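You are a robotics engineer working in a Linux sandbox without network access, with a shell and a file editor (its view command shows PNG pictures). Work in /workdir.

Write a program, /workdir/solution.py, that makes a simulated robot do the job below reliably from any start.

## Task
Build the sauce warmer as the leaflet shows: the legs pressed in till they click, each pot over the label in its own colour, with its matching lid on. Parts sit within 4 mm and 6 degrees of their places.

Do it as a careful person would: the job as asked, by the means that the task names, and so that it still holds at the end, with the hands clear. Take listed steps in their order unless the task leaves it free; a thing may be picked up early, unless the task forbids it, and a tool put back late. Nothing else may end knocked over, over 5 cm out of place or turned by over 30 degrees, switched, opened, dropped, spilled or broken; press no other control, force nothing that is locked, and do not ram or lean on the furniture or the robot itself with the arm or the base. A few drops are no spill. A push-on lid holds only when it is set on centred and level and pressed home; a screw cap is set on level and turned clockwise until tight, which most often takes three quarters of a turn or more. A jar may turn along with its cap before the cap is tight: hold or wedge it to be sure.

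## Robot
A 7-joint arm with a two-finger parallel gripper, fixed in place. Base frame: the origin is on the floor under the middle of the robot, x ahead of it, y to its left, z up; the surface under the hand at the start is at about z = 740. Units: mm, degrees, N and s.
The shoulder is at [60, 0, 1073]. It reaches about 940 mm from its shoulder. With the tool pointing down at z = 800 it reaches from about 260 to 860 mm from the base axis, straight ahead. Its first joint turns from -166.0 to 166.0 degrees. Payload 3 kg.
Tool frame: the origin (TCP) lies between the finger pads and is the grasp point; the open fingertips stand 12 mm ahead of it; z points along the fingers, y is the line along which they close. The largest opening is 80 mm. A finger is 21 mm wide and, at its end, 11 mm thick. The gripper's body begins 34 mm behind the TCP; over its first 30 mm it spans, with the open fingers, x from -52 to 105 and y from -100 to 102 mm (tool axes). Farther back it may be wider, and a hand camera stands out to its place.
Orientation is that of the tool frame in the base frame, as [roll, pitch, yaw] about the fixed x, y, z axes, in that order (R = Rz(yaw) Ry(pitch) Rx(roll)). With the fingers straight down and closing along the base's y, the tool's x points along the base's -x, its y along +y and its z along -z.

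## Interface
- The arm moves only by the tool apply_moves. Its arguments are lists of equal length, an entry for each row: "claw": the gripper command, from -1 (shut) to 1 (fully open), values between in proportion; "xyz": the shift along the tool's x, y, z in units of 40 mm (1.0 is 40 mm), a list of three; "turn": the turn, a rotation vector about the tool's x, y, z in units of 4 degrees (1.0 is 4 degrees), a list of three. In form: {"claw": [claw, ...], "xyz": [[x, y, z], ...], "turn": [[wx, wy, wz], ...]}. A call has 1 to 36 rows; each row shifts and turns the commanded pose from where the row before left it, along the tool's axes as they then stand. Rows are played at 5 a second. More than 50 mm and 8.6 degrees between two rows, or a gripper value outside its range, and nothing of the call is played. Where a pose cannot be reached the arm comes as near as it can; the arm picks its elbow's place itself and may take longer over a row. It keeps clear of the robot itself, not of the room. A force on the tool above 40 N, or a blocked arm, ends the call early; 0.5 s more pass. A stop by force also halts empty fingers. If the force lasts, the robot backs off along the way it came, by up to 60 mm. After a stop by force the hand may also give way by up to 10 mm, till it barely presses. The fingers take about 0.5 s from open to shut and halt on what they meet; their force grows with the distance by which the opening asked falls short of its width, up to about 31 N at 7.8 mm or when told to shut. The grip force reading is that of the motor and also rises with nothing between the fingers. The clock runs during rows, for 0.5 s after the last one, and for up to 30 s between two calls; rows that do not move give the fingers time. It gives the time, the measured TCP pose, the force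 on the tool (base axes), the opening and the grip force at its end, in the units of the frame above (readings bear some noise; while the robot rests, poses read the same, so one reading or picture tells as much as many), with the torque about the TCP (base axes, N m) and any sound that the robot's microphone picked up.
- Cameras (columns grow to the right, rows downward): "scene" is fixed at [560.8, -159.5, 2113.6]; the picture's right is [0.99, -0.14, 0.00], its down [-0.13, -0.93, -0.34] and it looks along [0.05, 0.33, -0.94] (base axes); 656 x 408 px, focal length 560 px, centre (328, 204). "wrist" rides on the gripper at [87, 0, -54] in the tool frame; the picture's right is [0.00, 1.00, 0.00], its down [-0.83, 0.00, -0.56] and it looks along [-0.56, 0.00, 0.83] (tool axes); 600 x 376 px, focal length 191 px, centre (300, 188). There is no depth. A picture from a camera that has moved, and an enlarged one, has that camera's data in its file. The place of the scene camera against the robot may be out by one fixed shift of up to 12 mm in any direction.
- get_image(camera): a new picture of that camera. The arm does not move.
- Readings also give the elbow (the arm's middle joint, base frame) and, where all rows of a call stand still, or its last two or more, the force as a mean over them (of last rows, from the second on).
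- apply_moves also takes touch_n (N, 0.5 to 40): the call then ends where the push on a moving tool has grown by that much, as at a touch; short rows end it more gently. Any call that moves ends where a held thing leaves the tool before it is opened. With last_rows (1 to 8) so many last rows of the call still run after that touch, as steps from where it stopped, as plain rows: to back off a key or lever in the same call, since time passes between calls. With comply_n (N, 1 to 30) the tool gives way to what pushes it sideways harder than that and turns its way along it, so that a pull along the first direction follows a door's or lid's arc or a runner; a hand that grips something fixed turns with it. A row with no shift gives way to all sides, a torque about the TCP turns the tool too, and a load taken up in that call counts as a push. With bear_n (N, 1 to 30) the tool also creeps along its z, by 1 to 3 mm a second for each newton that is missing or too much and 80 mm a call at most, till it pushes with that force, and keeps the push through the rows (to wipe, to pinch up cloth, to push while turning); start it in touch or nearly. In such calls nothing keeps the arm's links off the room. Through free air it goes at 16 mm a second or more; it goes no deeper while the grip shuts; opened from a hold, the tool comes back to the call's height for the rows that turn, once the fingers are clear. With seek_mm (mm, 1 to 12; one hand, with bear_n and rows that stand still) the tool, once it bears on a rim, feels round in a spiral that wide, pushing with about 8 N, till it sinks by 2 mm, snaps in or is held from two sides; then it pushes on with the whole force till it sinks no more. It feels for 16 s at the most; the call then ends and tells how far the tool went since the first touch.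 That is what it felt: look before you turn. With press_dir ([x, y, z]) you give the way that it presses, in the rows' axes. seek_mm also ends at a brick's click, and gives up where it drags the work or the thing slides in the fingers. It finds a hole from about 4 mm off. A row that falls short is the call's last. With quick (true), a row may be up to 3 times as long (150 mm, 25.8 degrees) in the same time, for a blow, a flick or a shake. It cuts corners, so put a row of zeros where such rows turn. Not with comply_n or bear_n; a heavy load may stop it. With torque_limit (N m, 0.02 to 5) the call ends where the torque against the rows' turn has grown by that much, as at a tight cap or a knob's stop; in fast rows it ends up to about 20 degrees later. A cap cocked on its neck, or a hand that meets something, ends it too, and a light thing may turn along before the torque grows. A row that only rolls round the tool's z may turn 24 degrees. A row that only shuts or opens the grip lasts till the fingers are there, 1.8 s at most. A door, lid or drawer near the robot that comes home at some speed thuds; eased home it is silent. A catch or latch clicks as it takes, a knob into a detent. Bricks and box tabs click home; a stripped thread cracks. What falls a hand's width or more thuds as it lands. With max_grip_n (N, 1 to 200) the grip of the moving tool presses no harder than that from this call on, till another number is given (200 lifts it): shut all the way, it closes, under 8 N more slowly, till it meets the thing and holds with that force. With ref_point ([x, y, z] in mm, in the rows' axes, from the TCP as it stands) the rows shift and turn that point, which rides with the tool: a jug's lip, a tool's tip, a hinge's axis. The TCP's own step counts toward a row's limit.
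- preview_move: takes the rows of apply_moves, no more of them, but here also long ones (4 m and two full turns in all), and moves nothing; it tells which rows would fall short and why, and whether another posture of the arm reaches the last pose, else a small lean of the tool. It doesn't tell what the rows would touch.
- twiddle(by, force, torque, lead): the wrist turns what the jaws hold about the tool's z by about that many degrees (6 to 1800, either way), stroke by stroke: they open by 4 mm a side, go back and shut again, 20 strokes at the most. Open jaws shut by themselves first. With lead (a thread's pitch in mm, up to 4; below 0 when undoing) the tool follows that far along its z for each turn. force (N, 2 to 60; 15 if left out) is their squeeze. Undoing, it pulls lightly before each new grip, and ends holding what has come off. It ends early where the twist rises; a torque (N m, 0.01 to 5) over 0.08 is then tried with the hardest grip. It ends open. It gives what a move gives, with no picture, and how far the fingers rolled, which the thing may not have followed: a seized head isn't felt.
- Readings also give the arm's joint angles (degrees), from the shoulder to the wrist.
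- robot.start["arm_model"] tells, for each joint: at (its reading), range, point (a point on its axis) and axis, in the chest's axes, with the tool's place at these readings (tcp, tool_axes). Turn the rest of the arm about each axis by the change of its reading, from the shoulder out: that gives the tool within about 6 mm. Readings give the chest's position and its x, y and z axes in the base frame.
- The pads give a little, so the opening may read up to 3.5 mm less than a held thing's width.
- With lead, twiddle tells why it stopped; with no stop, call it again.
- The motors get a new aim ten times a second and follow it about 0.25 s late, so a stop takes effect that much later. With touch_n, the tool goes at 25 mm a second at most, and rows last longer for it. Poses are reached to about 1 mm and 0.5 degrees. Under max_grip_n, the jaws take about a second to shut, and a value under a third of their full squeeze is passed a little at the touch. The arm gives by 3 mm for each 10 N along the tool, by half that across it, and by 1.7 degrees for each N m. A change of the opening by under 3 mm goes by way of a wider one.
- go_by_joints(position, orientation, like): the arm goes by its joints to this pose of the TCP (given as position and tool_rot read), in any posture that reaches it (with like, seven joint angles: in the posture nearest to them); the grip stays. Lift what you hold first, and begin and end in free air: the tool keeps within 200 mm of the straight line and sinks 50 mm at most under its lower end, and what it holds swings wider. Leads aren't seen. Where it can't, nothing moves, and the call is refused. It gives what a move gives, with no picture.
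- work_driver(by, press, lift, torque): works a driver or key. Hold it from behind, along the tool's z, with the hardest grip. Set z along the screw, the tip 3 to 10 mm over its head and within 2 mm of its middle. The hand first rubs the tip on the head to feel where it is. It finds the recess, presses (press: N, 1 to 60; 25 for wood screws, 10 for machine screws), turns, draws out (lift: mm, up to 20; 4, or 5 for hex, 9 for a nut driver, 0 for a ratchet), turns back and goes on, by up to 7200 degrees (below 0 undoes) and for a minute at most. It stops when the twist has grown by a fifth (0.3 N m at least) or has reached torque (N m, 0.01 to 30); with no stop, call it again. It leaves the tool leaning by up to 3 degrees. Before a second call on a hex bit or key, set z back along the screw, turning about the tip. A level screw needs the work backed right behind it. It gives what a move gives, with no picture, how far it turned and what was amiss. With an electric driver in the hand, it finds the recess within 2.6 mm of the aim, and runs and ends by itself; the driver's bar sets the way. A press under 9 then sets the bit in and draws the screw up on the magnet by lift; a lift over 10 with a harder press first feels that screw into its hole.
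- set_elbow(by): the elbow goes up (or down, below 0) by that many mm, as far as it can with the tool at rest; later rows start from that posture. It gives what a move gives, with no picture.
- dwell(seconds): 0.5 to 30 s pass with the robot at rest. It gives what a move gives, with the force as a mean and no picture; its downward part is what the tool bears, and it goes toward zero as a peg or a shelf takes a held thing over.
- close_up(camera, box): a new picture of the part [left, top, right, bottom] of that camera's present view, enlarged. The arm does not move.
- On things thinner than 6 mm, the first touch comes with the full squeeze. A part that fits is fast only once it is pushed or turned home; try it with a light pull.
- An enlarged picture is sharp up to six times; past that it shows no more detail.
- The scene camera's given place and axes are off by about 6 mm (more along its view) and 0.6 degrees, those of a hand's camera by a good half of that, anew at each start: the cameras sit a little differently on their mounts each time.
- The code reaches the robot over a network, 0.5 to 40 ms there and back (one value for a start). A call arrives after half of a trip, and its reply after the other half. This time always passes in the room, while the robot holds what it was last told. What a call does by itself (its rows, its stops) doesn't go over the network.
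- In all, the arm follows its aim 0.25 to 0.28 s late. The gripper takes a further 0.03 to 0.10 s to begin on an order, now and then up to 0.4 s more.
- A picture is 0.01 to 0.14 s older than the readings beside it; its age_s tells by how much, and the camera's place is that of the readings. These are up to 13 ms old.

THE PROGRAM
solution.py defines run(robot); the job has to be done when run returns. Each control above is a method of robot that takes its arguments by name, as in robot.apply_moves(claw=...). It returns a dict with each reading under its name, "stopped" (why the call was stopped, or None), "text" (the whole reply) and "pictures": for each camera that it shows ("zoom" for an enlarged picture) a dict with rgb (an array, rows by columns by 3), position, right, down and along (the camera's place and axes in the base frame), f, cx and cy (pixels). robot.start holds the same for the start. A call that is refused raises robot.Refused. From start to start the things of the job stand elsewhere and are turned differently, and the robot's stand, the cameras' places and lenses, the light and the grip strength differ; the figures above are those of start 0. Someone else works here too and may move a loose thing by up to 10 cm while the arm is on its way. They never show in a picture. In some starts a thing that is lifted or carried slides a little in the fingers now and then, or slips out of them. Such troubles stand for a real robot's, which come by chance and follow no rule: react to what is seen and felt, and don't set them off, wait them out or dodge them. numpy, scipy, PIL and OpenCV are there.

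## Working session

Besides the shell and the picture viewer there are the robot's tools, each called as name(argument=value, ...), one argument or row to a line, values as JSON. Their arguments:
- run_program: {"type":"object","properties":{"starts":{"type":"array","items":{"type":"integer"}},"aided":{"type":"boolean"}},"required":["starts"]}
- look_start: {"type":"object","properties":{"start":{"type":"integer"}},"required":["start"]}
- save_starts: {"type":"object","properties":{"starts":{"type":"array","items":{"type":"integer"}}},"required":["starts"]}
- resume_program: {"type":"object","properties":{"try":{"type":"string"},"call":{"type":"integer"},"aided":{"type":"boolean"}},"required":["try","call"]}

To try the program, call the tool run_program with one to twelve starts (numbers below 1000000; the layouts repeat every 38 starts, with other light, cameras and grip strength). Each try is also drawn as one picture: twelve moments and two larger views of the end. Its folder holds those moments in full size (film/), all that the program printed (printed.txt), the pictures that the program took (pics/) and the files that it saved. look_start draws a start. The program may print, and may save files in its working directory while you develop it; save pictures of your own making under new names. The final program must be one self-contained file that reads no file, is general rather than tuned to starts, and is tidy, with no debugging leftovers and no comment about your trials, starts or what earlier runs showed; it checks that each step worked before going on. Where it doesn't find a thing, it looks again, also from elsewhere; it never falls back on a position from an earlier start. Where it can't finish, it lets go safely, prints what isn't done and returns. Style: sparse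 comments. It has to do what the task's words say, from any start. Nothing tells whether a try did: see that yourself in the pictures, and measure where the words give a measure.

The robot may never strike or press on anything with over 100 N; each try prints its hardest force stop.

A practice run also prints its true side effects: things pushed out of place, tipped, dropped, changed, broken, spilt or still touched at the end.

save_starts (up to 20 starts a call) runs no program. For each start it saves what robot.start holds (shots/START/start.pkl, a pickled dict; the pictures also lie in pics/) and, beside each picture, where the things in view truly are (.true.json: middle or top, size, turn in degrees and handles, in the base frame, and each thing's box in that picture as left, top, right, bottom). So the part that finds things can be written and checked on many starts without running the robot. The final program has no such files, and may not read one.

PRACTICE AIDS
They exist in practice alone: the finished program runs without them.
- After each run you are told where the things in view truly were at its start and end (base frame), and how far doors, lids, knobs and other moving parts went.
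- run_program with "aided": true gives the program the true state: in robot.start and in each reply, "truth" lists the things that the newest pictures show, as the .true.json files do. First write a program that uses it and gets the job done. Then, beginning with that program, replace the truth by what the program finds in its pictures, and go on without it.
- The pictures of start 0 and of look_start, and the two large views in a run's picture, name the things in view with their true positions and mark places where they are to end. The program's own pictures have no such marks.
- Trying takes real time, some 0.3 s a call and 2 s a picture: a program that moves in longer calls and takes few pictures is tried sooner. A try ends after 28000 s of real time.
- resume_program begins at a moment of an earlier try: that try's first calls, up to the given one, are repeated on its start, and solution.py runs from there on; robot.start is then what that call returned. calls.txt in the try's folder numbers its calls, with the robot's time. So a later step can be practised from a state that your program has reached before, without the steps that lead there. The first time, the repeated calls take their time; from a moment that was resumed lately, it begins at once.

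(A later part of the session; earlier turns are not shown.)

```bash
cd /workdir && cat src/c_edges.py src/d_planner.py
```

```text
# ---------------------------------------------------------------- edge fitting
# An outline has a row for each edge point: place, tangent, outward direction, the sign of the step in
# brightness going outward (0: any), the side it shows on (1: near, -1: far, 0: all), and its rounding.
FLANK = 2

def rows(places, tangents, normals, step, side, rounding=0.0):
    n = len(places)
    columns = [np.broadcast_to(c, (n, 3)) for c in (places, tangents, normals)]
    return np.hstack(columns + [np.tile((step, side, rounding), (n, 1))])


def circle(r, z, x=0.0, y=0.0, step=0, side=0, rounding=0.0, n=40):
    a = np.linspace(0, 2 * np.pi, n, endpoint=False)
    out = np.column_stack([np.cos(a), np.sin(a), 0 * a])
    return rows((x, y, z) + r * out, np.cross((0, 0, 1), out), out, step, side, rounding)


def flanks(r, low, high, n=14):
    """The two silhouette lines of an upright cylinder; facing() puts them where an eye sees them."""
    places = grid((r,), (0,), np.linspace(low, high, n))
    return np.vstack([rows(places, (0, 0, 1), (0, s, 0), 0, FLANK) for s in (-1, 1)])


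def facing(outline, eye):
    """The part of an outline that shows from there."""
    outline = outline.copy()
    flank = outline[:, 10] == FLANK
    r, side = outline[flank, 0], outline[flank, 7]
    angle = np.arctan2(eye[1], eye[0]) + side * np.arccos(np.minimum(r / np.hypot(*eye[:2]), 1))
    outline[flank, 6:8] = np.column_stack([np.cos(angle), np.sin(angle)])
    outline[flank, :2] = outline[flank, 6:8] * r[:, None]
    return outline[flank | (((eye - outline[:, :3]) * outline[:, 6:9]).sum(1) * outline[:, 10] >= 0)]


def rectangle(half_x, half_y, z, x=0.0, y=0.0, step=0, side=0, spacing=5.0):
    parts = []
    for out, depth, half in (((1, 0, 0), half_x, half_y), ((0, 1, 0), half_y, half_x)):
        along = np.linspace(-0.85, 0.85, max(5, int(2 * half / spacing)))[:, None] * half
        for normal in (np.array(out), -np.array(out)):
            tangent = np.cross((0, 0, 1), normal)
            parts.append(rows((x, y, z) + normal * depth + along * tangent, tangent, normal, step, side))
    return np.vstack(parts)


def base_outline(holes=range(4), wells=range(3)):
    parts = [rectangle(145, 63.5, 0, step=1, side=-1, spacing=9)]
    parts += [rectangle(39.5, 10.25, 0, k * PITCH, LABEL_ROW, step=-1) for k in (-1, 0, 1)]
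    parts += [circle(6.25, 0, CORNERS[k][0], CORNERS[k][1] + ROW, step=1, n=32) for k in holes]
    parts += [circle(20, 0, (k - 1) * PITCH, ROW, step=1) for k in wells]
    return np.vstack(parts)


def plate_outline(holes=range(3), pins=True):
    parts = [rectangle(135, 45, 5, spacing=6)] + [circle(26, 5, (k - 1) * PITCH, n=48) for k in holes]
    return np.vstack(parts + [circle(4.25, 5, x, y, n=12) for x, y in CORNERS if pins])


RACK_PLACES = (-90.0, -30.0, 30.0, 90.0)
RACK_OUTLINE = np.vstack([rectangle(110, 13, 0, side=-1)] + [circle(7, 0, x, step=1, n=24) for x in RACK_PLACES])
OUTLINES = {
    "tealight": circle(18.55, 16, n=60),
    "pot": np.vstack([circle(22, 50, n=60), circle(28.4, 48.9, side=-1, rounding=0.5), circle(29, 39, side=1),
                      circle(24.9, 4.6, side=1)]),
    "lid": np.vstack([circle(26.9, 10.4, side=-1, n=60), circle(26.8, 7.1, side=1, n=60), circle(6.3, 30.5, n=20),
                      circle(7.9, 28.8, side=-1, n=20)]),
    "leg": np.vstack([circle(5.8, 91.6, side=1), flanks(6, 22, 88)]),
    "plate": plate_outline(),
}


class Scan:
    """Edge strength across each visible point of an outline in one view, over +-width mm."""

    def __init__(self, view, outline, T, width, mount=None):
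        self.view = view
        camera = view.camera(mount)
        outline = facing(outline, apply(inverse(T), camera[:3, 3]))
        at = lambda d: view.project(apply(T, outline[:, :3] + d), mount)
        uv = at(0)
        normal = unit(at(0.1 * outline[:, 3:6]) - uv) @ [[0, 1], [-1, 0]]
        normal *= np.sign(((at(0.1 * outline[:, 6:9]) - uv) * normal).sum(1))[:, None]
        mm = np.maximum(apply(inverse(camera) @ T, outline[:, :3])[:, 2], 1.0) / view.f
        typical = np.median(mm)
        self.step = max(typical / 2, width / 40)
        blur = max(0.9 * typical, 0.25, width / 12)
        reach, margin = int(max(width, 1.5 * typical) / self.step) + 1, int(2 * blur / self.step) + 1
        offsets = np.arange(-reach - margin, reach + margin + 1) * self.step
        path = uv[:, None] + normal[:, None] * ((offsets + outline[:, 11:]) / mm[:, None])[..., None]
        seen = view.sees(path)
        keep = seen[:, reach + margin]
        colour = view.sample(view.raw, path) * view.eye.gain
        slope = gaussian_filter1d(colour, blur / self.step, axis=1, order=1) * (2.5 * blur / self.step)
        strength = np.where(outline[:, 9:10] == 0, np.sqrt((slope ** 2).mean(-1)), slope.mean(-1) * outline[:, 9:10])
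        strength /= np.sqrt(colour.mean((1, 2)) + 20)[:, None]
        clear = cv2.erode(seen.astype(np.uint8), np.ones((1, 2 * margin + 1), np.uint8))
        self.strength = np.maximum(strength * clear, 0)[keep, margin:-margin]
        self.offsets = offsets[margin:-margin]
        self.points, self.uv, self.across = outline[keep, :3], uv[keep], (normal * mm[:, None])[keep]
        self.pixel = typical

    def moved(self, T, mount):
        return ((self.view.project(apply(T, self.points), mount) - self.uv) * self.across).sum(1)

    def edges(self):
        """Offset and weight of the likeliest edge at each point."""
        s = self.strength
        peaks = (s[:, 1:-1] >= s[:, :-2]) & (s[:, 1:-1] > s[:, 2:])
        nearness = 1 - 0.6 * (self.offsets[1:-1] / self.offsets[-1]) ** 2
        k = (s[:, 1:-1] * peaks * nearness).argmax(1)
        i = np.arange(len(s))
        a, b, c = s[i, k], s[i, k + 1], s[i, k + 2]
        offset = self.offsets[k + 1] + self.step * np.clip(0.5 * (a - c) / (a - 2 * b + c - 1e-9), -1, 1)
        return offset, peaks[i, k] * ramp(b, 0.25, 1.2)

    def votes(self, shifts):
        k = np.clip(np.rint((shifts - self.offsets[0]) / self.step).astype(int), -1, len(self.offsets))
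        return np.pad(np.tanh(self.strength / 1.5), ((0, 0), (0, 1)))[np.arange(len(k))[:, None], k].sum(0)


def fit(views, outline, start, spread, search=0.0, widths=(3.0, 2.0, 1.2, 1.0), calibrate=False):
    """Moves an outline onto the views' edges; returns its pose and the share of it that was found.

    spread is the doubt in each of the six freedoms of start (0: fixed). With search, shifts up to
    that size, and turns in proportion, are tried first. With calibrate, the camera's seat on the hand is fitted as well.
    """
    if not views:
        return start, 0.0
    eye = views[0].eye
    spread = np.r_[spread, (3, 3, 3, 0.5, 0.5, 0.5) if calibrate else np.zeros(6)]
    free = np.flatnonzero(spread)
    x = np.r_[np.zeros(6), eye.mount]

    def linearise(width):
        scans = [Scan(v, outline, start @ twist(x[:6]), width, x[6:]) for v in views]
        scans = [s for s in scans if len(s.points) > 3]
        if not scans:
            return scans, None
        nudged = [x + 0.02 * np.eye(12)[k] for k in free]
        return scans, [np.column_stack([s.moved(start @ twist(n[:6]), n[6:]) / 0.02 for n in nudged]) for s in scans]

    if search:
        box = spread * search / spread[:3].max()
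        scans, slopes = linearise(1.2 * search + 0.7 * np.radians(box[3:6].max()) * abs(outline[:, :3]).max())
        dice, best = np.random.default_rng(0), np.zeros((1, len(free)))
        for scale in (1.0, 0.3, 0.2, 0.1, 0.05) if scans else ():
            trials = np.repeat(best, 200 * len(free) ** 2 // len(best), 0)
            trials = np.clip(trials + scale * box[free] * dice.uniform(-1, 1, trials.shape), -box[free], box[free])
            best = trials[np.argsort(-sum(s.votes(J @ trials.T) for s, J in zip(scans, slopes)))[:40]]
        x[free] += best[0]
    found = 0.0
    for width in widths:
        scans, slopes = linearise(width)
        if not scans:
            return start, 0.0
        offset, weight = (np.concatenate(c) for c in zip(*(s.edges() for s in scans)))
        pixel = np.concatenate([np.full(len(s.points), s.pixel) for s in scans])
        J, change, prior = np.vstack(slopes), np.zeros(len(free)), 1 / spread[free] ** 2
        noise = np.hypot(0.15, 0.3 * pixel)
        for _ in range(6):
            w = 0.3 * weight / noise ** 2 / (1 + ((offset - J @ change) / np.maximum(noise, width / 4)) ** 2)
            change = np.linalg.solve(J.T * w @ J + np.diag(prior), J.T @ (w * offset) - prior * x[free])
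        x[free] += change
        found = float(np.mean(weight * (abs(offset - J @ change) < 2.5 * noise)))
    if calibrate:
        eye.mount = x[6:]
    return start @ twist(x[:6]), found


LEVEL = np.array([5, 5, 0, 0, 0, 3.0])
STANDING = np.array([5, 5, 0, 0, 0, 0.0])


# ---------------------------------------------------------------- clearance and reach
# A solid is a row: x, y, yaw, half length, half width, rounding, height of its top.

def solid(T, half_x, half_y, top, x=0.0, y=0.0, rounding=0.0):
    return (*apply(T, (x, y, 0))[:2], yaw_of(T), half_x, half_y, rounding, top)


def post(T, radius, top, x=0.0, y=0.0):
    return solid(T, 0, 0, top, x, y, radius)


def distance(points, solid):
    """From points to a solid's side, seen from above."""
    x, y, yaw, half_x, half_y, rounding, _ = solid
    q = abs((points[..., :2] - (x, y)) @ pose(yaw=yaw)[:2, :2]) - (half_x, half_y)
    return np.linalg.norm(np.maximum(q, 0), axis=-1) + np.minimum(q.max(-1), 0) - rounding


def beads(points, radius):
    return np.column_stack([points, np.full(len(points), radius)])


def shell(xs, ys, zs, radius):
    """Beads lining a box from the inside."""
    p = grid(*(np.linspace(a + radius, b - radius, int(np.ceil((b - a - 2 * radius) / (1.5 * radius))) + 1)
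               for a, b in (xs, ys, zs)))
    return beads(p[((p == p.min(0)) | (p == p.max(0))).any(1)], radius)


HAND = np.vstack([
    shell((-35, 38), (-100, 102), (-52, -34), 8), shell((-52, 50), (-100, 102), (-90, -42), 14),
    shell((-52, 50), (-100, 102), (-130, -80), 22), shell((78, 114), (-16, 16), (-85, -49), 7),
    beads(np.linspace((30, 0, -97), (90, 0, -72), 5), 15), beads([(0, 0, -150), (0, 0, -175)], 46),
    beads([(0, 0, -220)], 54)])
SIGHT = beads(np.linspace((80, 0, -50), (30, 0, -14), 5), 8)
FINGER = np.vstack([shell((-10.5, 10.5), (0, 11), (-8, 12), 2), shell((-10.5, 10.5), (2, 19), (-21, -8), 4),
                    shell((-10.5, 10.5), (6, 27), (-34, -21), 4)])


def wrist_of(T):
    """For one pose or many: the wrist's centre, its distance from the shoulder, the last joint's angle."""
    x, y, z, p = np.moveaxis(T[..., :3, :], -1, 0)
    out = p - 207 * z - SHOULDER
    out = unit(out - (out * z).sum(-1, keepdims=True) * z)
    centre = p - 207 * z - 88 * out
    roll = np.degrees(np.arctan2((out * y).sum(-1), -(out * x).sum(-1)))
    return centre, np.linalg.norm(centre - SHOULDER, axis=-1), wrap(roll, -225.0)


def strain(T):
    """0 for an easy pose, growing towards the arm's limits, infinite beyond them."""
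    _, stretch, roll = wrist_of(T)
    radius = np.linalg.norm(T[..., :2, 3] - SHOULDER[:2], axis=-1)
    reached = (stretch > 230) & (stretch < 714) & (abs(roll + 45) < 151) & (radius > 235)
    return np.where(reached, 2.5 * ramp(stretch, 690, 714) + ramp(abs(roll + 45), 120, 150), np.inf)


def clearance(poses, gap, solids, load=None):
    """Room between the solids and the hand with its load at each pose. Heights, being surer, count threefold."""
    finger = FINGER + (0, gap / 2, 0, 0)
    body = np.vstack([HAND, finger, finger * (1, -1, 1, 1)] + ([] if load is None else [load]))
    wrist = wrist_of(poses)[0][:, None]
    points = np.hstack([body[:, :3] @ poses[:, :3, :3].transpose(0, 2, 1) + poses[:, None, :3, 3],
                        wrist, wrist + unit(SHOULDER + (0, 0, 200) - wrist) * 90])
    radii = np.r_[body[:, 3], 60, 58]
    low = points[..., 2] - radii
    room, lowest = np.minimum(low[:, :len(HAND)].min(1) - TRAY_FLOOR - 3, 30.0), low.min(0)
    for thing in solids:
        near = np.flatnonzero(distance(poses[:, :3, 3], thing) < 330), np.flatnonzero(lowest < thing[6] + 10)
        if len(near[0]) and len(near[1]):
            level = distance(points[np.ix_(*near)], thing) - radii[near[1]]
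            room[near[0]] = np.minimum(room[near[0]], np.maximum(level, 3 * (low[np.ix_(*near)] - thing[6])).min(1))
    return room


def crowding(room):
    return np.where(room < -1.0, np.inf, 12 * np.exp(-np.maximum(room, -1) / 3.0))


def between(A, B, share):
    """A pose on the way from A to B that turns the hand the way its last joint allows."""
    def split(T):
        yaw = np.degrees(np.arctan2(-T[0, 1], T[1, 1]))
        rest = Rotation.from_matrix((inverse(hand_pose((0, 0, 0), yaw)) @ T)[:3, :3]).as_rotvec(degrees=True)
        roll = wrist_of(T)[2]
        near = azimuth(A[:3, 3]) + wrap(azimuth(T[:3, 3]) - azimuth(A[:3, 3])) - roll
        return np.r_[T[:3, 3], near + wrap(yaw - near), rest]

    v = split(A) * (1 - share) + split(B) * share
    return hand_pose(v[:3], v[3]) @ twist(np.r_[0, 0, 0, v[4:]])


def path(A, B, step):
    turn = sum(turn_between(between(A, B, k / 4), between(A, B, (k + 1) / 4)) for k in range(4))
    n = int(max(np.linalg.norm(A[:3, 3] - B[:3, 3]) / step, turn / 8)) + 1
    return [between(A, B, (k + 1) / n) for k in range(n)]


def turn_between(A, B):
    return np.degrees(np.arccos(np.clip((np.trace(A[:3, :3].T @ B[:3, :3]) - 1) / 2, -1, 1)))


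def route(A, B, gap, solids, load=None):
    """Corner poses of a low, clear way from A to B: up, across (round the leaflet if need be), down."""
    def clear(P, Q):
        poses = np.array([P] + path(P, Q, 20))
        return wrist_of(poses)[1].max() < 715 and clearance(poses, gap, solids, load).min() > 15

    options = [(rise + 0.6 * pull, rise, pull) for rise in (0, 20, 40, 60, 85, 110, 140, 180, 230, 290) for pull in (0, 70, 150)]
    for _, rise, pull in sorted(options):
        z = max(min(A[2, 3], B[2, 3]) + rise, A[2, 3] * (rise > 0), B[2, 3] * (rise > 0))
        corners = [shifted(T, z=max(z - T[2, 3], 0)) for T in (A, B)]
        if pull:
            middle = between(*corners, 0.5)
            corners.insert(1, shifted(middle, *(unit(SHOULDER[:2] - middle[:2, 3]) * pull)))
        if all(clear(P, Q) for P, Q in zip(corners, corners[1:])):
            return corners + [B]
    return [shifted(T, z=max(1060 - T[2, 3], 0)) for T in (A, B)] + [B]


# ---------------------------------------------------------------- parts and grips

@dataclass(frozen=True)
class Kind:
    tiers: tuple        # radius and top of each section
    tips: tuple         # heights on the part at which the fingertips may stand, best first
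    width: float
    openings: tuple


KINDS = {
    "tealight": Kind(((18.5, 16),), (8.5, 10.6), 36.4, (52, 45)),
    "leg": Kind(((6, 104),), (66,), 11.3, (28,)),
    "plate": Kind((), (-10,), 29.8, (44,)),
    "pot": Kind(((29, 50),), (39.5,), 56.0, (76, 68)),
    "lid": Kind(((27, 12), (8, 30)), (14.5,), 14.7, (34,)),
}


@dataclass(eq=False)
class Part:
    kind: str
    colour: str
    T: np.ndarray = None
    seat: int = None

    @property
    def name(self):
        return f"{self.colour} {self.kind}".strip()

    def solids(self):
        z = self.T[2, 3]
        if self.kind == "plate":
            return [solid(self.T, 135, 45, z + 5)]
        return [post(self.T, r, z + top) for r, top in KINDS[self.kind].tiers]

    def hull(self, T):
        if self.kind == "plate":
            return apply(T, grid((-137, 137), (-47, 47), (-2, 7)))
        return apply(T, np.vstack([circle(r + 2, z, n=12)[:, :3] for r, top in KINDS[self.kind].tiers for z in (0, top)]))

    def beads(self, held):
        if self.kind == "plate":
            body = shell((-138, 138), (-48, 48), (-8, 12), 10)
        else:
            r = KINDS[self.kind].tiers[0][0]
            body = shell((-r, r), (-r, r), (-8, 4), 6) * (0.85, 0.85, 1, 1)
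        return np.column_stack([apply(held, body[:, :3]), body[:, 3]])


@dataclass(eq=False)
class Grip:
    local: np.ndarray   # the tool in the part's frame
    width: float
    opening: float
    cost: float
    tool: np.ndarray = None


def grips_for(kind):
    spec = KINDS[kind]
    for tilt in (0, 8, 15, 22, 30, 37, 44, -8, -15, -22, -30):
        drop = 12 * np.cos(np.radians(tilt)) + 10.5 * abs(np.sin(np.radians(tilt)))
        cost = abs(tilt) / (12 if tilt > 0 else 6) * (2 if kind in ("leg", "plate") else 1)
        if kind == "plate":
            for side, yaw in grid((-1, 1), (0, 180)):
                yield Grip(hand_pose((side * PITCH / 2, 0, spec.tips[0] + drop), yaw + 90, tilt), 29.8, 44, cost)
                yield Grip(hand_pose((0, side * 35.5, spec.tips[0] + drop), yaw, tilt), 18.7, 34, cost + 3)
            continue
        for i, tip in enumerate(spec.tips):
            for j, opening in enumerate(spec.openings):
                yield Grip(hand_pose((0, 0, tip + drop), 0, tilt), spec.width, opening, cost + 2 * i + j)


def turns_of(kind, turning=True):
    if kind == "plate":
        return (0, 180) if turning else (0,)
    return np.arange(0, 360, 5.0)


def best_pose(place, local, turns, gap, solids, roll=0.0, extra=None):
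    """Cheapest tool pose that has local at place, of these turns about the vertical, and its cost."""
    poses = np.array([place @ pose(yaw=turn) @ local for turn in turns])
    cost = strain(poses) + abs(wrist_of(poses)[2] - roll) / 150
    reached = np.isfinite(cost)
    if reached.any():
        cost[reached] += crowding(clearance(poses[reached], gap, solids, extra))
    return cost.min(), poses[cost.argmin()]


def plan_grip(part, seat, solids):
    """Best grip that can both take the part where it lies and, if seat is given, put it there."""
    best = (np.inf, None)
    for grip in sorted(grips_for(part.kind), key=lambda g: g.cost):
        if grip.cost >= best[0]:
            break
        cost, grip.tool = best_pose(part.T, grip.local, turns_of(part.kind, False), grip.opening, solids, extra=SIGHT)
        if seat is not None and cost + grip.cost < best[0]:
            cost += best_pose(seat, grip.local, turns_of(part.kind), grip.width + 10, solids, wrist_of(grip.tool)[2])[0]
        best = min(best, (cost + grip.cost, grip), key=lambda o: o[0])
    return best


class World:
    def __init__(self):
        self.base = self.rack = self.leaflet = None
        self.trays, self.labels = [], COLOURS
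        self.parts = [Part(kind, "") for kind in ["plate"] + ["leg"] * 4 + ["tealight"] * 3]
        self.parts += [Part(kind, colour) for kind in ("lid", "pot") for colour in COLOURS]

    def every(self, kind, colour=None):
        return [p for p in self.parts if p.kind == kind and colour in (None, p.colour)]

    def seated(self, kind):
        return {p.seat: p for p in self.every(kind) if p.seat is not None}

    def floor(self, T):
        inside = any((abs((inverse(tray) @ T)[:2, 3]) < (116, 156)).all() for tray in self.trays)
        return TRAY_FLOOR if inside else TABLE

    def seat(self, kind, k, measured=True):
        x = (k - 1) * PITCH
        if kind == "leg":
            return self.base @ pose(CORNERS[k][0], CORNERS[k][1] + ROW, LEG_SEAT)
        if kind == "plate":
            return self.base @ pose(0, ROW, PLATE_SEAT)
        place = self.base @ pose(x, ROW, {"tealight": WELL_SEAT, "pot": POT_SEAT, "lid": LID_SEAT}[kind])
        if measured and kind == "pot" and self.seated("plate"):
            plate = self.seated("plate")[0].T
            place[:2, 3] = min((apply(plate, (s * x, 0, 0)) for s in (-1, 1)), key=lambda p: np.linalg.norm(p - place[:3, 3]))[:2]
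        if measured and kind == "lid" and k in self.seated("pot"):
            place[:2, 3] = self.seated("pot")[k].T[:2, 3]
        return place

    def loose(self, *kinds):
        return [p for p in self.parts if p.kind in kinds and p.seat is None and p.T is not None]

    def move_warmer(self, change):
        self.base = change @ self.base
        for part in self.parts:
            if part.seat is not None:
                part.T = change @ part.T

    def solids(self, *without, finished=False):
        found = []
        if self.base is not None:
            found.append(solid(self.base, 145, 63.5, BASE_TOP))
        if self.rack is not None:
            found.append(solid(self.rack, 110, 13, self.rack[2, 3]))
        if self.leaflet is not None:
            found += [solid(self.leaflet, 212, 60, TABLE + h, y=58 + 0.5 * (h - 12)) for h in range(12, 277, 12)]
            found.append(solid(self.leaflet, 1500, 50, 2000, y=245))
        for tray in self.trays:
            found += [solid(tray, 3, 160, TRAY_RIM, x=s * 117.5) for s in (-1, 1)]
            found += [solid(tray, 120, 3, TRAY_RIM, y=s * 157.5) for s in (-1, 1)]
        for part in self.parts:
            if part not in without and part.T is not None:
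                found += part.solids()
        if finished:
            found.append(solid(self.base, 135, 45, BASE_TOP + 90, y=ROW))
            found += [s for k in range(3) for kind in ("pot", "lid") for s in Part(kind, "", self.seat(kind, k, False)).solids()]
        return np.array(found).reshape(-1, 7)
```

```bash
cd /workdir && cat src/e_arm.py src/f_scout.py
```

```text
# ---------------------------------------------------------------- the arm

class Setback(Exception):
    """A step that didn't work and may be tried again after a new look."""


class Arm:
    def __init__(self, robot):
        self.robot, self.eye = robot, Eye()
        self.read(robot.start)
        self.aim, self.claw = self.tool.copy(), 1.0
        picture = robot.start["pictures"]["wrist"]
        self.size = np.array(np.shape(picture["rgb"])[1::-1])
        self.lens = View(picture, self.eye, self.tool, self.gap)

    def read(self, reply):
        self.tool = pose(*reply["position"])
        self.tool[:3, :3] = Rotation.from_euler("xyz", reply["tool_rot"], degrees=True).as_matrix()
        self.gap, self.heard = reply["finger_gap"], str(reply.get("heard", ""))

    def play(self, poses, **options):
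        """Runs through the poses; returns why it ended early, or None."""
        for first in range(0, len(poses), 36):
            chunk = poses[first:first + 36]
            steps = [inverse(A) @ B for A, B in zip([self.aim] + chunk, chunk)]
            try:
                reply = self.robot.apply_moves(
                    claw=[self.claw] * len(steps), xyz=[(s[:3, 3] / 40).tolist() for s in steps],
                    turn=[(Rotation.from_matrix(s[:3, :3]).as_rotvec(degrees=True) / 4).tolist() for s in steps], **options)
            except self.robot.Refused as refusal:
                return f"refused: {refusal}"
            self.read(reply)
            self.aim = chunk[-1]
            missed = np.linalg.norm(self.aim[:3, 3] - self.tool[:3, 3]) > 15 or turn_between(self.aim, self.tool) > 5
            if reply["stopped"] or missed:
                self.aim = self.tool.copy()
                return reply["stopped"] or "the pose wasn't reached"
        return None

    def move(self, corners, step=40.0, rest=0, **options):
        poses = [T for A, B in zip([self.aim] + corners, corners) if not np.allclose(A, B) for T in path(A, B, step)]
        stop = self.play(poses + [corners[-1]] * rest, **options)
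        if stop:
            raise Setback(f"a move ended early ({stop})")

    def rise(self, height, step=20.0, rest=0):
        self.move([shifted(self.aim, z=height)], step, rest)

    def open_to(self, gap):
        self.claw = float(np.clip(gap / 40 - 1, -1, 1))
        self.play([self.aim] * 3)

    def settle(self, goal, within=0.6, step=10.0):
        """Goes to a pose and takes out what the arm misses it by."""
        for gain in (0.7, 0.5, 0.4):
            self.move([goal], step, 1)
            self.aim = between(self.aim, self.tool, gain)
            if apart(goal, self.tool) < within and abs(goal[2, 3] - self.tool[2, 3]) < 1.2 and turn_between(goal, self.tool) < 0.7:
                break

    def lower(self, depth, touch, step):
        """Goes straight down; returns whether it touched something on the way."""
        return self.play(path(self.aim, shifted(self.aim, z=-depth), step), touch_n=touch) is not None

    def look(self, points=None, margin=0.0):
        """A wrist picture, enlarged on these points if there are any."""
        if points is None:
            picture = self.robot.get_image(camera="wrist")["pictures"]["wrist"]
        else:
            corners = (np.reshape(points, (-1, 1, 3)) + grid(*[(-margin, margin)] * 3)).reshape(-1, 3)
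            uv = np.clip(self.lens.project(apply(self.lens.tool @ inverse(self.tool), corners)), 0, self.size)
            half = np.clip((np.ptp(uv, axis=0) / self.size).max(), 1 / 6, 0.98) * self.size / 2
            middle = np.clip((uv.min(0) + uv.max(0)) / 2, half, self.size - half)
            box = [int(v) for v in np.r_[middle - half, middle + half]]
            picture = self.robot.close_up(camera="wrist", box=box)["pictures"]["zoom"]
        return View(picture, self.eye, self.tool, self.gap)


# ---------------------------------------------------------------- finding things

SWEEPS = ([(35, 440, 0), (0, 440, 0), (-35, 440, 0), (-25, 650, 0), (0, 650, 0), (25, 650, 0)],
          [(48, 560, 80), (12, 540, 80), (-18, 540, -70), (-48, 560, -70)])
CLOSE_LOOKS = ((0, 1020, 0), (-85, 930, 0), (0, 890, 0), (90, 930, 0), (175, 940, 0), (175, 900, 20))
SMALL = ("tealight", "pot", "lid")


def log(*a):
    pass


class Scout:
    """Keeps the picture of the world up to date."""

    def __init__(self, robot):
        self.arm, self.world = Arm(robot), World()
        scene = robot.start["pictures"]["scene"]
        position, along = np.array(scene["position"]), np.array(scene["along"])
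        self.middle = position + along * (TABLE - position[2]) / along[2]
        self.chart = self.load = self.held = None

    def travel(self, goal, rest=2):
        load = None if self.load is None else self.load.beads(self.held)
        berths = [post(p.T, 75, p.solids()[-1][6]) for p in self.world.loose(*SMALL) if p is not self.load]
        solids = np.vstack([self.world.solids(self.load)] + berths)
        self.arm.move(route(self.arm.aim, goal, self.arm.gap, solids, load), 35, rest)

    def survey(self):
        """Finds everything, or finds it again; looks from other places too if something is missing."""
        world, views = self.world, []
        self.arm.rise(max(1090 - self.arm.aim[2, 3], 0), 30)
        for sweep in SWEEPS:
            for offset, radius, turn in sweep:
                yaw = azimuth(self.middle) + offset
                self.travel(hand_pose(apply(pose(*SHOULDER[:2], 1090, yaw), (radius, 0, 0)), yaw + turn))
                views.append(self.arm.look())
            if world.base is None:
                self.arm.eye.balance(views)
            if self.find_warmer(views):
                self.chart = Chart(views, world.base[:2, 3], 660, 3)
                self.find_trays(views)
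                self.find_parts(views)
                if all(part.T is not None for part in world.parts):
                    return
        if world.base is None:
            raise Setback("the base wasn't found")

    def find_warmer(self, views):
        world = self.world
        if world.base is not None and self.check_warmer(self.nearest(views, world.base)):
            return True
        chart = Chart(views, self.middle, 640, 5)
        base, score = chart.find(BASE_TEMPLATE, np.arange(0, 360, 8))
        leaflet, sure = chart.find(LEAFLET_TEMPLATE, np.arange(0, 360, 4))
        log('base', score, 'leaflet', sure)
        if score < 0.4:
            return False
        if sure > 0.4:
            world.leaflet = leaflet
        if world.base is not None:
            world.move_warmer(shifted(base, z=BASE_TOP) @ inverse(world.base))
            return self.check_warmer(self.look_round(), search=10)
        world.base = shifted(base, z=BASE_TOP)
        return self.calibrate(self.look_round())

    def look_round(self):
        """Close pictures of the warmer from several sides."""
        world, views = self.world, []
        facing, solids = azimuth(world.base[:3, 3]), world.solids()
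        for turn, height, tilt in CLOSE_LOOKS:
            for lift, pull in sorted(grid((0, 30, 60, 100, 150), (0, 30, 60, 100)), key=sum):
                T = hand_pose(apply(pose(*world.base[:2, 3], height + lift, facing), (-pull, 0, 0)), facing + turn, tilt)
                if strain(T) < 3 and clearance(T[None], 80, solids)[0] > 25:
                    self.travel(T)
                    views.append(self.arm.look(apply(world.base, grid((-145, 145), (-64, 64), (0,))), 8))
                    break
        return views

    def calibrate(self, views):
        """Measures the base and the camera's seat together, and reads the labels."""
        world = self.world
        world.base, found = fit(views, base_outline(), world.base, LEVEL, widths=(8, 7, 6, 5, 4, 3, 2, 1.5, 1, 1), calibrate=True)
        log('calibrated', found, self.arm.eye.mount, world.base[:3, 3], yaw_of(world.base))
        if found < 0.6:
            world.base, self.arm.eye.mount = None, np.zeros(6)
            return False
        labels = [apply(world.base, np.pad(patch(34, 6, k * PITCH, LABEL_ROW), ((0, 0), (0, 1)))) for k in (-1, 0, 1)]
        shares = {c: [sum(v.share(c, points) or 0 for v in views) for points in labels] for c in COLOURS}
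        world.labels = max(permutations(COLOURS), key=lambda order: sum(shares[c][k] for k, c in enumerate(order)))
        log(world.labels)
        return True

    def find_trays(self, views):
        world, chart = self.world, Chart(views, self.world.base[:2, 3], 660, 4)
        world.trays = []
        for _ in range(2):
            tray, score = chart.find(TRAY_TEMPLATE, np.arange(0, 180, 6), chart.beyond(world.trays, 230))
            log('tray', score, tray[:2, 3], yaw_of(tray))
            if score > 0.4:
                world.trays.append(tray)
        plate = world.every("plate")[0]
        if plate.seat is None and not self.confirm(plate, views):
            T, score = chart.find(plate_template(TABLE + 21), np.arange(0, 180, 6))
            plate.T = shifted(T, z=TABLE + 16)
            log('plate', score)
            if score < 0.4 or not self.confirm(plate, views):
                plate.T = None
        if plate.seat is None and plate.T is not None:
            rack, score = Chart(views, plate.T[:2, 3], 260, 2).find(RACK_TEMPLATE, yaw_of(plate.T) + np.arange(-6, 7, 3))
            rack, found = fit(self.nearest(views, rack, 3), RACK_OUTLINE, shifted(rack, z=TABLE + 26), LEVEL, 7)
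            log('rack', score, found, (inverse(plate.T) @ rack)[:2, 3])
            if score > 0.4:
                world.rack = rack

    def find_parts(self, views):
        world = self.world
        for part in world.loose(*SMALL):
            if not self.confirm(part, views):
                part.T = None
        for part in world.parts:
            if part.T is None and part.kind in SMALL:
                part.T = self.seek(part, views)
        if world.rack is not None:
            places = [world.rack @ pose(x, 0, -18) for x in RACK_PLACES]
            shares = [fit(self.nearest(views, T, 3), OUTLINES["leg"], T, STANDING / 5)[1] for T in places]
            log('legs', np.array(shares))
            legs = [leg for leg in world.every("leg") if leg.seat is None]
            for leg, k in zip(legs, np.argsort(shares)[::-1]):
                leg.T = places[k]

    @staticmethod
    def nearest(views, T, n=2):
        views = [v for v in views if v.sees(v.project(T[None, None, :3, 3])).all()]
        return sorted(views, key=lambda v: apart(v.camera(), T))[:n]

    def confirm(self, part, views):
        if part.T is None:
            return False
        T, found = fit(self.nearest(views, part.T), OUTLINES[part.kind], part.T, LEVEL if part.kind == "plate" else STANDING, 4)
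        log('confirm', part.name, found, T[:3, 3], (T - part.T)[:2, 3])
        if found > 0.5:
            part.T = T
        return found > 0.5

    def seek(self, part, views):
        taken = [p.T for p in self.world.parts if p.T is not None]
        best = (0.2, None)
        for _ in range(3):
            T, score = self.chart.find(part_template(part.kind, part.colour, TABLE + 2), allowed=self.chart.beyond(taken, 35))
            taken.append(T)
            if score > 0.3:
                T, found = fit(self.nearest(views, T), OUTLINES[part.kind], shifted(T, z=self.world.floor(T)), STANDING, 4)
                log('   candidate', part.name, score, found, T[:3, 3])
                best = max(best, (score * found * (found > 0.5), T), key=lambda b: b[0])
        log('seek', part.name, best[0], None if best[1] is None else best[1][:3, 3])
        return best[1]

    def load_hull(self):
        return [] if self.load is None else [self.load.hull(self.arm.tool @ self.held)]

    def pin_down(self, part, search=8, slack=0.0):
        """Measures a part from just above it; returns how far it was from where it was thought to be."""
        outline = OUTLINES[part.kind]
        view = self.arm.look(apply(part.T, outline[:, :3]), search + 4).without(self.load_hull())
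        T, found = fit([view], outline, part.T, LEVEL if part.kind == "plate" else STANDING, search)
        log('pin', part.name, found, T[:3, 3], (T - part.T)[:2, 3], yaw_of(T))
        if found < 0.4:
            raise Setback(f"the {part.name} isn't where it was")
        off = apart(T, part.T)
        if off > slack:
            part.T = T
        return off

    def check_warmer(self, views, slack=1.0, search=4):
        """Measures the warmer by its uppermost flat part and follows it if it has moved by more than slack."""
        world = self.world
        plate = world.seated("plate").get(0)
        hulls = [p.hull(p.T) for kind in (("pot", "lid") if plate else ("leg",)) for p in world.seated(kind).values()]
        hulls += self.load_hull()
        if plate:
            before, outline = plate.T, plate_outline(pins=False)
        else:
            before = world.base
            outline = base_outline([k for k in range(4) if k not in world.seated("leg")],
                                   [k for k in range(3) if k not in world.seated("tealight")])
        T, found = fit([v.without(hulls) for v in views], outline, before, LEVEL * (1, 1, 1, 1, 1, 0.3), search)
        log('warmer', found, (T - before)[:2, 3], wrap(yaw_of(T) - yaw_of(before)))
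        if found > 0.45 and max(apart(T @ pose(x), before @ pose(x)) for x in (-110, 110)) > slack:
            world.move_warmer(T @ inverse(before))
        return found > 0.45
```

```bash
cd /workdir && cat src/g_job.py; cat devlog.py; cat build.py
```

```text
# ---------------------------------------------------------------- the job

STEPS = [(kind, k) for kind, n in (("tealight", 3), ("leg", 4), ("plate", 1), ("pot", 3), ("lid", 3)) for k in range(n)]
ENTRY = {"tealight": 6, "leg": 14, "plate": 12, "pot": 38, "lid": 7}
HELD_OUTLINES = dict(OUTLINES, leg=np.vstack([OUTLINES["leg"], circle(6, 0, side=1)]),
                     tealight=np.vstack([OUTLINES["tealight"], circle(18.5, 0.2, side=1)]))
FEELS = [(0, 0)] * 3 + [(r * np.cos(a), r * np.sin(a)) for r, n in ((1.3, 6), (2.5, 10)) for a in np.arange(n) * 2 * np.pi / n]
AWKWARD = 9.0


class Job(Scout):
    def __init__(self, robot):
        super().__init__(robot)
        self.grip = None

    # ------------------------------------------------------------ handling

    def holding(self):
        return self.load is not None and abs(self.arm.gap - self.grip.width) < 3.5

    def check_hold(self):
        """Measures how the load sits between the fingers."""
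        arm, part = self.arm, self.load
        if not self.holding():
            raise Setback(f"the {part.name} isn't held any more")
        outline, expected = HELD_OUTLINES[part.kind].copy(), arm.tool @ self.held
        view = arm.look(apply(expected, outline[:, :3]), 9)
        pivot = self.grip.local[:3, 3]
        outline[:, :3] -= pivot
        spread = (2, 2, 2, 1.5, 1.5, 0.8) if part.kind == "plate" else (0.5, 0.3, 1, 0, 1.5, 0)
        fits = [(*fit([view], outline, expected @ pose(*pivot) @ pose(z=-drop), spread, 3, (2, 1.5, 1.2, 1, 1)), drop)
                for drop in (0, 3, 6, 9)]
        T, found, _ = max(fits, key=lambda f: f[1] - 0.005 * f[2])
        T = T @ pose(*-pivot)
        change = inverse(expected) @ T
        log('hold', part.name, found, change[:3, 3], Rotation.from_matrix(change[:3, :3]).as_rotvec(degrees=True))
        if found < 0.45:
            raise Setback(f"the {part.name} sits badly in the fingers")
        if part.kind in ("leg", "plate") or np.linalg.norm(change[:3, 3]) > 2.2 or lean_of(change) > 4:
            self.held = inverse(arm.tool) @ T

    def check_support(self, kind, k, slack):
        if kind == "lid":
            self.pin_down(self.world.seated("pot")[k], 3, slack)
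        elif not self.check_warmer([self.arm.look()], slack):
            raise Setback("the warmer isn't where it was")

    def pick(self, part, target):
        arm, world = self.arm, self.world
        height = 130 if part.kind == "plate" else 70
        for _ in range(3):
            cost, grip = plan_grip(part, target, world.solids(part))
            if grip is None:
                raise Setback(f"there is no room to grip the {part.name}")
            log('grip', part.name, cost, 'tilt', np.degrees(np.arcsin(grip.tool[2, 0])), np.array(wrist_of(grip.tool)[1:]), grip.opening, grip.local[:3, 3])
            arm.claw, relative = grip.opening / 40 - 1, inverse(part.T) @ grip.tool
            self.travel(shifted(grip.tool, z=height))
            if self.pin_down(part) < 2.5:
                break
        goal = part.T @ relative
        arm.settle(shifted(goal, z=height - 25), 0.9, 20)
        if arm.lower(arm.aim[2, 3] - goal[2, 3], 5, 5) and arm.tool[2, 3] > goal[2, 3] + 1.5:
            raise Setback(f"the fingers met something above the {part.name}")
        if self.pin_down(part, 4) > 3.5:
            raise Setback(f"the {part.name} has moved")
        arm.open_to(0)
        log('at grip', (inverse(goal) @ arm.tool)[:3, 3], 'gap', arm.gap)
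        held = inverse(arm.tool) @ part.T
        if part.kind != "plate":
            held[:3, :3] = inverse(grip.local)[:3, :3]
        held[1, 3] = inverse(grip.local)[1, 3]
        self.load, self.held, self.grip = part, held, grip
        if not self.holding():
            raise Setback(f"the {part.name} wasn't gripped")
        arm.rise(35, 12, 1)

    def bring(self, target, height):
        """Carries the load to above a place; returns the turn about the vertical that it is to have there."""
        part = self.load
        cost, tool = best_pose(target, inverse(self.held), turns_of(part.kind), self.grip.width + 10,
                               self.world.solids(part), wrist_of(self.arm.tool)[2])
        if not np.isfinite(cost):
            raise Setback(f"there is no room to set the {part.name} down")
        self.travel(shifted(tool, z=height))
        return inverse(target) @ tool @ self.held

    def let_go(self, T, seat):
        part = self.load
        self.arm.open_to(self.grip.width + 14)
        part.T, part.seat, self.load = T, seat, None
        self.arm.rise(130 if part.kind == "plate" else 70, 15, 2)

    def insert(self, k):
        """Sets the load into its seat, feeling round for it if it lands on the rim."""
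        arm, world, part = self.arm, self.world, self.load
        kind, entry = part.kind, ENTRY[part.kind]
        turn = self.bring(world.seat(kind, k), entry + 22)
        for n, offset in enumerate(FEELS):
            if n in (0, 2):
                arm.move([shifted(arm.aim, z=18 * (n > 0))], 10, 1)
                self.check_hold()
                self.check_support(kind, k, 1.0 * (n == 0))
            goal = world.seat(kind, k) @ turn @ inverse(self.held)
            arm.settle(shifted(goal, *offset, entry + 3))
            log('above', n, (arm.tool - goal)[:3, 3])
            touched = arm.lower(entry + 12, 6, 2.5)
            log('set', part.name, touched, (arm.tool - goal)[:3, 3], arm.heard)
            if not self.holding():
                raise Setback(f"the {part.name} isn't held any more")
            if touched and arm.tool[2, 3] - goal[2, 3] < 2.5:
                break
            arm.rise(max(goal[2, 3] + entry + 3 - arm.aim[2, 3], 3), 6)
        else:
            raise Setback(f"the {part.name} doesn't go in")
        if kind == "lid" or kind == "leg" and "snap" not in arm.heard:
            arm.lower(8, 12, 1.5)
            log('pressed', part.name, (arm.tool - goal)[:3, 3], arm.heard)
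        self.let_go(world.seat(kind, k) @ turn, k)
        try:
            if self.pin_down(part, 4) > 3:
                raise Setback(f"the {part.name} doesn't sit in its place")
        except Setback:
            part.seat = None
            raise

    def put_down(self, spot):
        arm = self.arm
        goal = spot @ self.bring(spot, 20) @ inverse(self.held)
        if not arm.lower(35, 5, 2.5) or arm.tool[2, 3] > goal[2, 3] + 10:
            raise Setback(f"the {self.load.name} found no footing")
        self.let_go(pose(*(arm.tool @ self.held)[:2, 3], spot[2, 3]), None)

    # ------------------------------------------------------------ making room

    def free_spot(self, part):
        """The nearest bare place from which the part is easy to take, even beside the finished warmer."""
        world, chart = self.world, self.chart
        solids = world.solids(part, finished=True)
        spots = chart.xy[::7, ::7][chart.response([("wood", TABLE, annulus(0, 50), 1.0)], 0)[::7, ::7] > 0.85]
        spots = np.vstack([spots] + [apply(tray, grid((-60, 0, 60), (-100, -50, 0, 50, 100), (0,)))[:, :2] for tray in world.trays])
        room = np.min([distance(spots, thing) for thing in solids], 0)
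        reach = np.linalg.norm(spots - SHOULDER[:2], axis=1)
        cost = np.linalg.norm(spots - part.T[:2, 3], axis=1) + 6 * np.maximum(90 - room, 0) + 3 * np.maximum(abs(reach - 500) - 150, 0)
        for xy in spots[room > 42][np.argsort(cost[room > 42])][:25]:
            spot = pose(*xy, world.floor(pose(*xy)))
            if plan_grip(Part(part.kind, "", spot), None, solids)[0] < 2 and plan_grip(part, spot, world.solids(part))[1]:
                return spot
        return None

    def set_aside(self, part):
        spot = self.free_spot(part)
        log('aside', part.name, part.T[:2, 3], None if spot is None else spot[:3, 3])
        if spot is not None:
            self.pick(part, spot)
            self.put_down(spot)

    def clear_round_warmer(self):
        """Moves the pots and lids that the finished warmer would leave no room to take."""
        world = self.world
        for part in world.loose("pot", "lid"):
            later = plan_grip(part, None, world.solids(part, finished=True))[0]
            if later > 4 and plan_grip(part, None, world.solids(part))[0] < later - 2.5:
                self.set_aside(part)

    def make_room(self, part, cost):
        """Moves the part to a handier place, or the neighbour that is in the way, if that helps."""
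        world = self.world
        options = [(plan_grip(part, None, world.solids(part))[0], part)] if part.kind in SMALL else []
        for other in world.loose(*SMALL):
            if other is not part and apart(other.T, part.T) < 220:
                taking = plan_grip(other, None, world.solids(other))[0]
                options.append((max(taking, plan_grip(part, None, world.solids(part, other))[0]) + 1, other))
        easier, chosen = min(options, key=lambda o: o[0], default=(np.inf, None))
        if easier < cost - 3:
            self.set_aside(chosen)

    # ------------------------------------------------------------ the leaflet's steps

    def remaining(self):
        return [(kind, k) for kind, k in STEPS if k not in self.world.seated(kind)]

    def colour_for(self, kind, k):
        return self.world.labels[k] if kind in ("pot", "lid") else ""

    def choose(self, kind, k):
        world = self.world
        parts = [p for p in world.loose(kind) if p.colour == self.colour_for(kind, k)]
        if not parts:
            raise Setback(f"no {Part(kind, self.colour_for(kind, k)).name} was found")
        return min(((plan_grip(p, world.seat(kind, k), world.solids(p))[0], p) for p in parts), key=lambda o: o[0])

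    def do_step(self, kind, k):
        if kind in ("leg", "plate") and k == 0:
            self.clear_round_warmer()
        cost, part = self.choose(kind, k)
        for _ in range(2):
            if cost > AWKWARD:
                self.make_room(part, cost)
                cost, part = self.choose(kind, k)
        self.pick(part, self.world.seat(kind, k))
        self.insert(k)

    def free_hand(self):
        """Sets down what is still held, and lifts the open hand clear."""
        arm, part = self.arm, self.load
        arm.play([arm.aim])
        if self.holding():
            arm.rise(40, 12)
            spot = self.free_spot(part) if part.kind in SMALL else None
            self.put_down(part.T if spot is None else spot)
        elif part is not None:
            self.load = None
            arm.open_to(self.grip.opening)
        arm.rise(60, 15)
        arm.claw = 1.0

    def build(self):
        setbacks = 0
        self.survey()
        while self.remaining():
            try:
                self.do_step(*self.remaining()[0])
            except Setback as setback:
                print("Setback:", setback)
                log("SETBACK", setback)
                setbacks += 1
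                self.free_hand()
                if setbacks > 5:
                    raise
                self.survey()
        self.arm.rise(100, 30)


def run(robot):
    try:
        Job(robot).build()
        print("Done.")
    except Setback as setback:
        print("Not done:", setback)


# ---- development logging only
np.set_printoptions(suppress=True, precision=2, linewidth=200)
import pickle as _pk, time as _time
_LOG = open('log.txt', 'w'); _STATE = {'n': 0, 't': 0}; _CALLS = []
def log(*a):
    print(f"[{_STATE['n']} {_STATE['t']:.0f}s]", *[f'{x:.2f}' if isinstance(x, float) else x for x in a], file=_LOG, flush=True)
class _Spy:
    def __init__(s, r):
        s.r = r; s.start = r.start; s.Refused = r.Refused; s.known = []; s.note(r.start)
    def note(s, rep):
        p = rep.get('position')
        if p is not None: s.p = np.array(p); s.gap = rep['finger_gap']; _STATE['t'] = rep['t']
        T = rep.get('truth') or []
        for t in T:
            same = [k for k in s.known if k['name'] == t['name']]
            d = lambda k: np.linalg.norm(np.subtract(k['centre'], t['centre']))
            if same and min(map(d, same)) < 2.5 and min(same, key=d).get('tilt') == t.get('tilt'): continue
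            far = np.linalg.norm(np.array(t['centre']) - s.p) > 70
            if same and far and (len(same) >= {'tealight': 3, 'warmer leg': 4}.get(t['name'], 1)): log('   TRUTH', t['name'], t['centre'], 'yaw', t.get('yaw'), 'tilt', t.get('tilt'), 'was', min(same, key=d)['centre'], 'tcp', s.p)
            if far: s.known.append(t)
    def __getattr__(s, name):
        def call(**kw):
            rep = getattr(s.r, name)(**kw); _STATE['n'] += 1
            s.note(rep)
            if rep.get('stopped') and 'changed by as much' not in rep['stopped']: log('   STOP', rep['stopped'])
            if rep.get('heard'): log('   HEARD', rep['heard'])
            _CALLS.append((_STATE['n'], name, kw, {k: v for k, v in rep.items() if k not in ('pictures', 'text')}))
            return rep
        return call
_run = run
def run(robot):
    try:
        _run(_Spy(robot))
    finally:
        _pk.dump(_CALLS, open('calls.pkl', 'wb')); log('end')
_FITS = []; _fit = fit; _look = Arm.look; _NPIC = [0]
def _look2(self, *a, **k):
    v = _look(self, *a, **k); v.index = _NPIC[0]; v.gap = self.gap; _NPIC[0] += 1; return v
Arm.look = _look2
def fit(views, outline, start, *a, **k):
    import sys
    r = _fit(views, outline, start, *a, **k); fr = sys._getframe(1); part = fr.f_locals.get('part')
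    if not views: return r
    _FITS.append(dict(who=fr.f_code.co_name, name=getattr(part, 'name', ''), kind=getattr(part, 'kind', ''), seat=getattr(part, 'seat', None), views=[(v.index, v.tool, v.gap) for v in views], outline=outline, start=start, args=a, kw=k, out=r,
                      mount=views[0].eye.mount.copy(), gain=views[0].eye.gain.copy(), n=_STATE['n']))
    return r
_run2 = run
def run(robot):
    try:
        _run2(robot)
    finally:
        _pk.dump(_FITS, open('fits.pkl', 'wb'))
import glob,sys
src=''.join(open(f).read() for f in sorted(glob.glob('/workdir/src/[a-z]_*.py')))
open('/workdir/core.py','w').write(src)
if len(sys.argv)>1:
    extra=''.join(open(f).read() for f in sys.argv[1:] if f!='final')
    open('/workdir/solution.py','w').write(src+extra)
```

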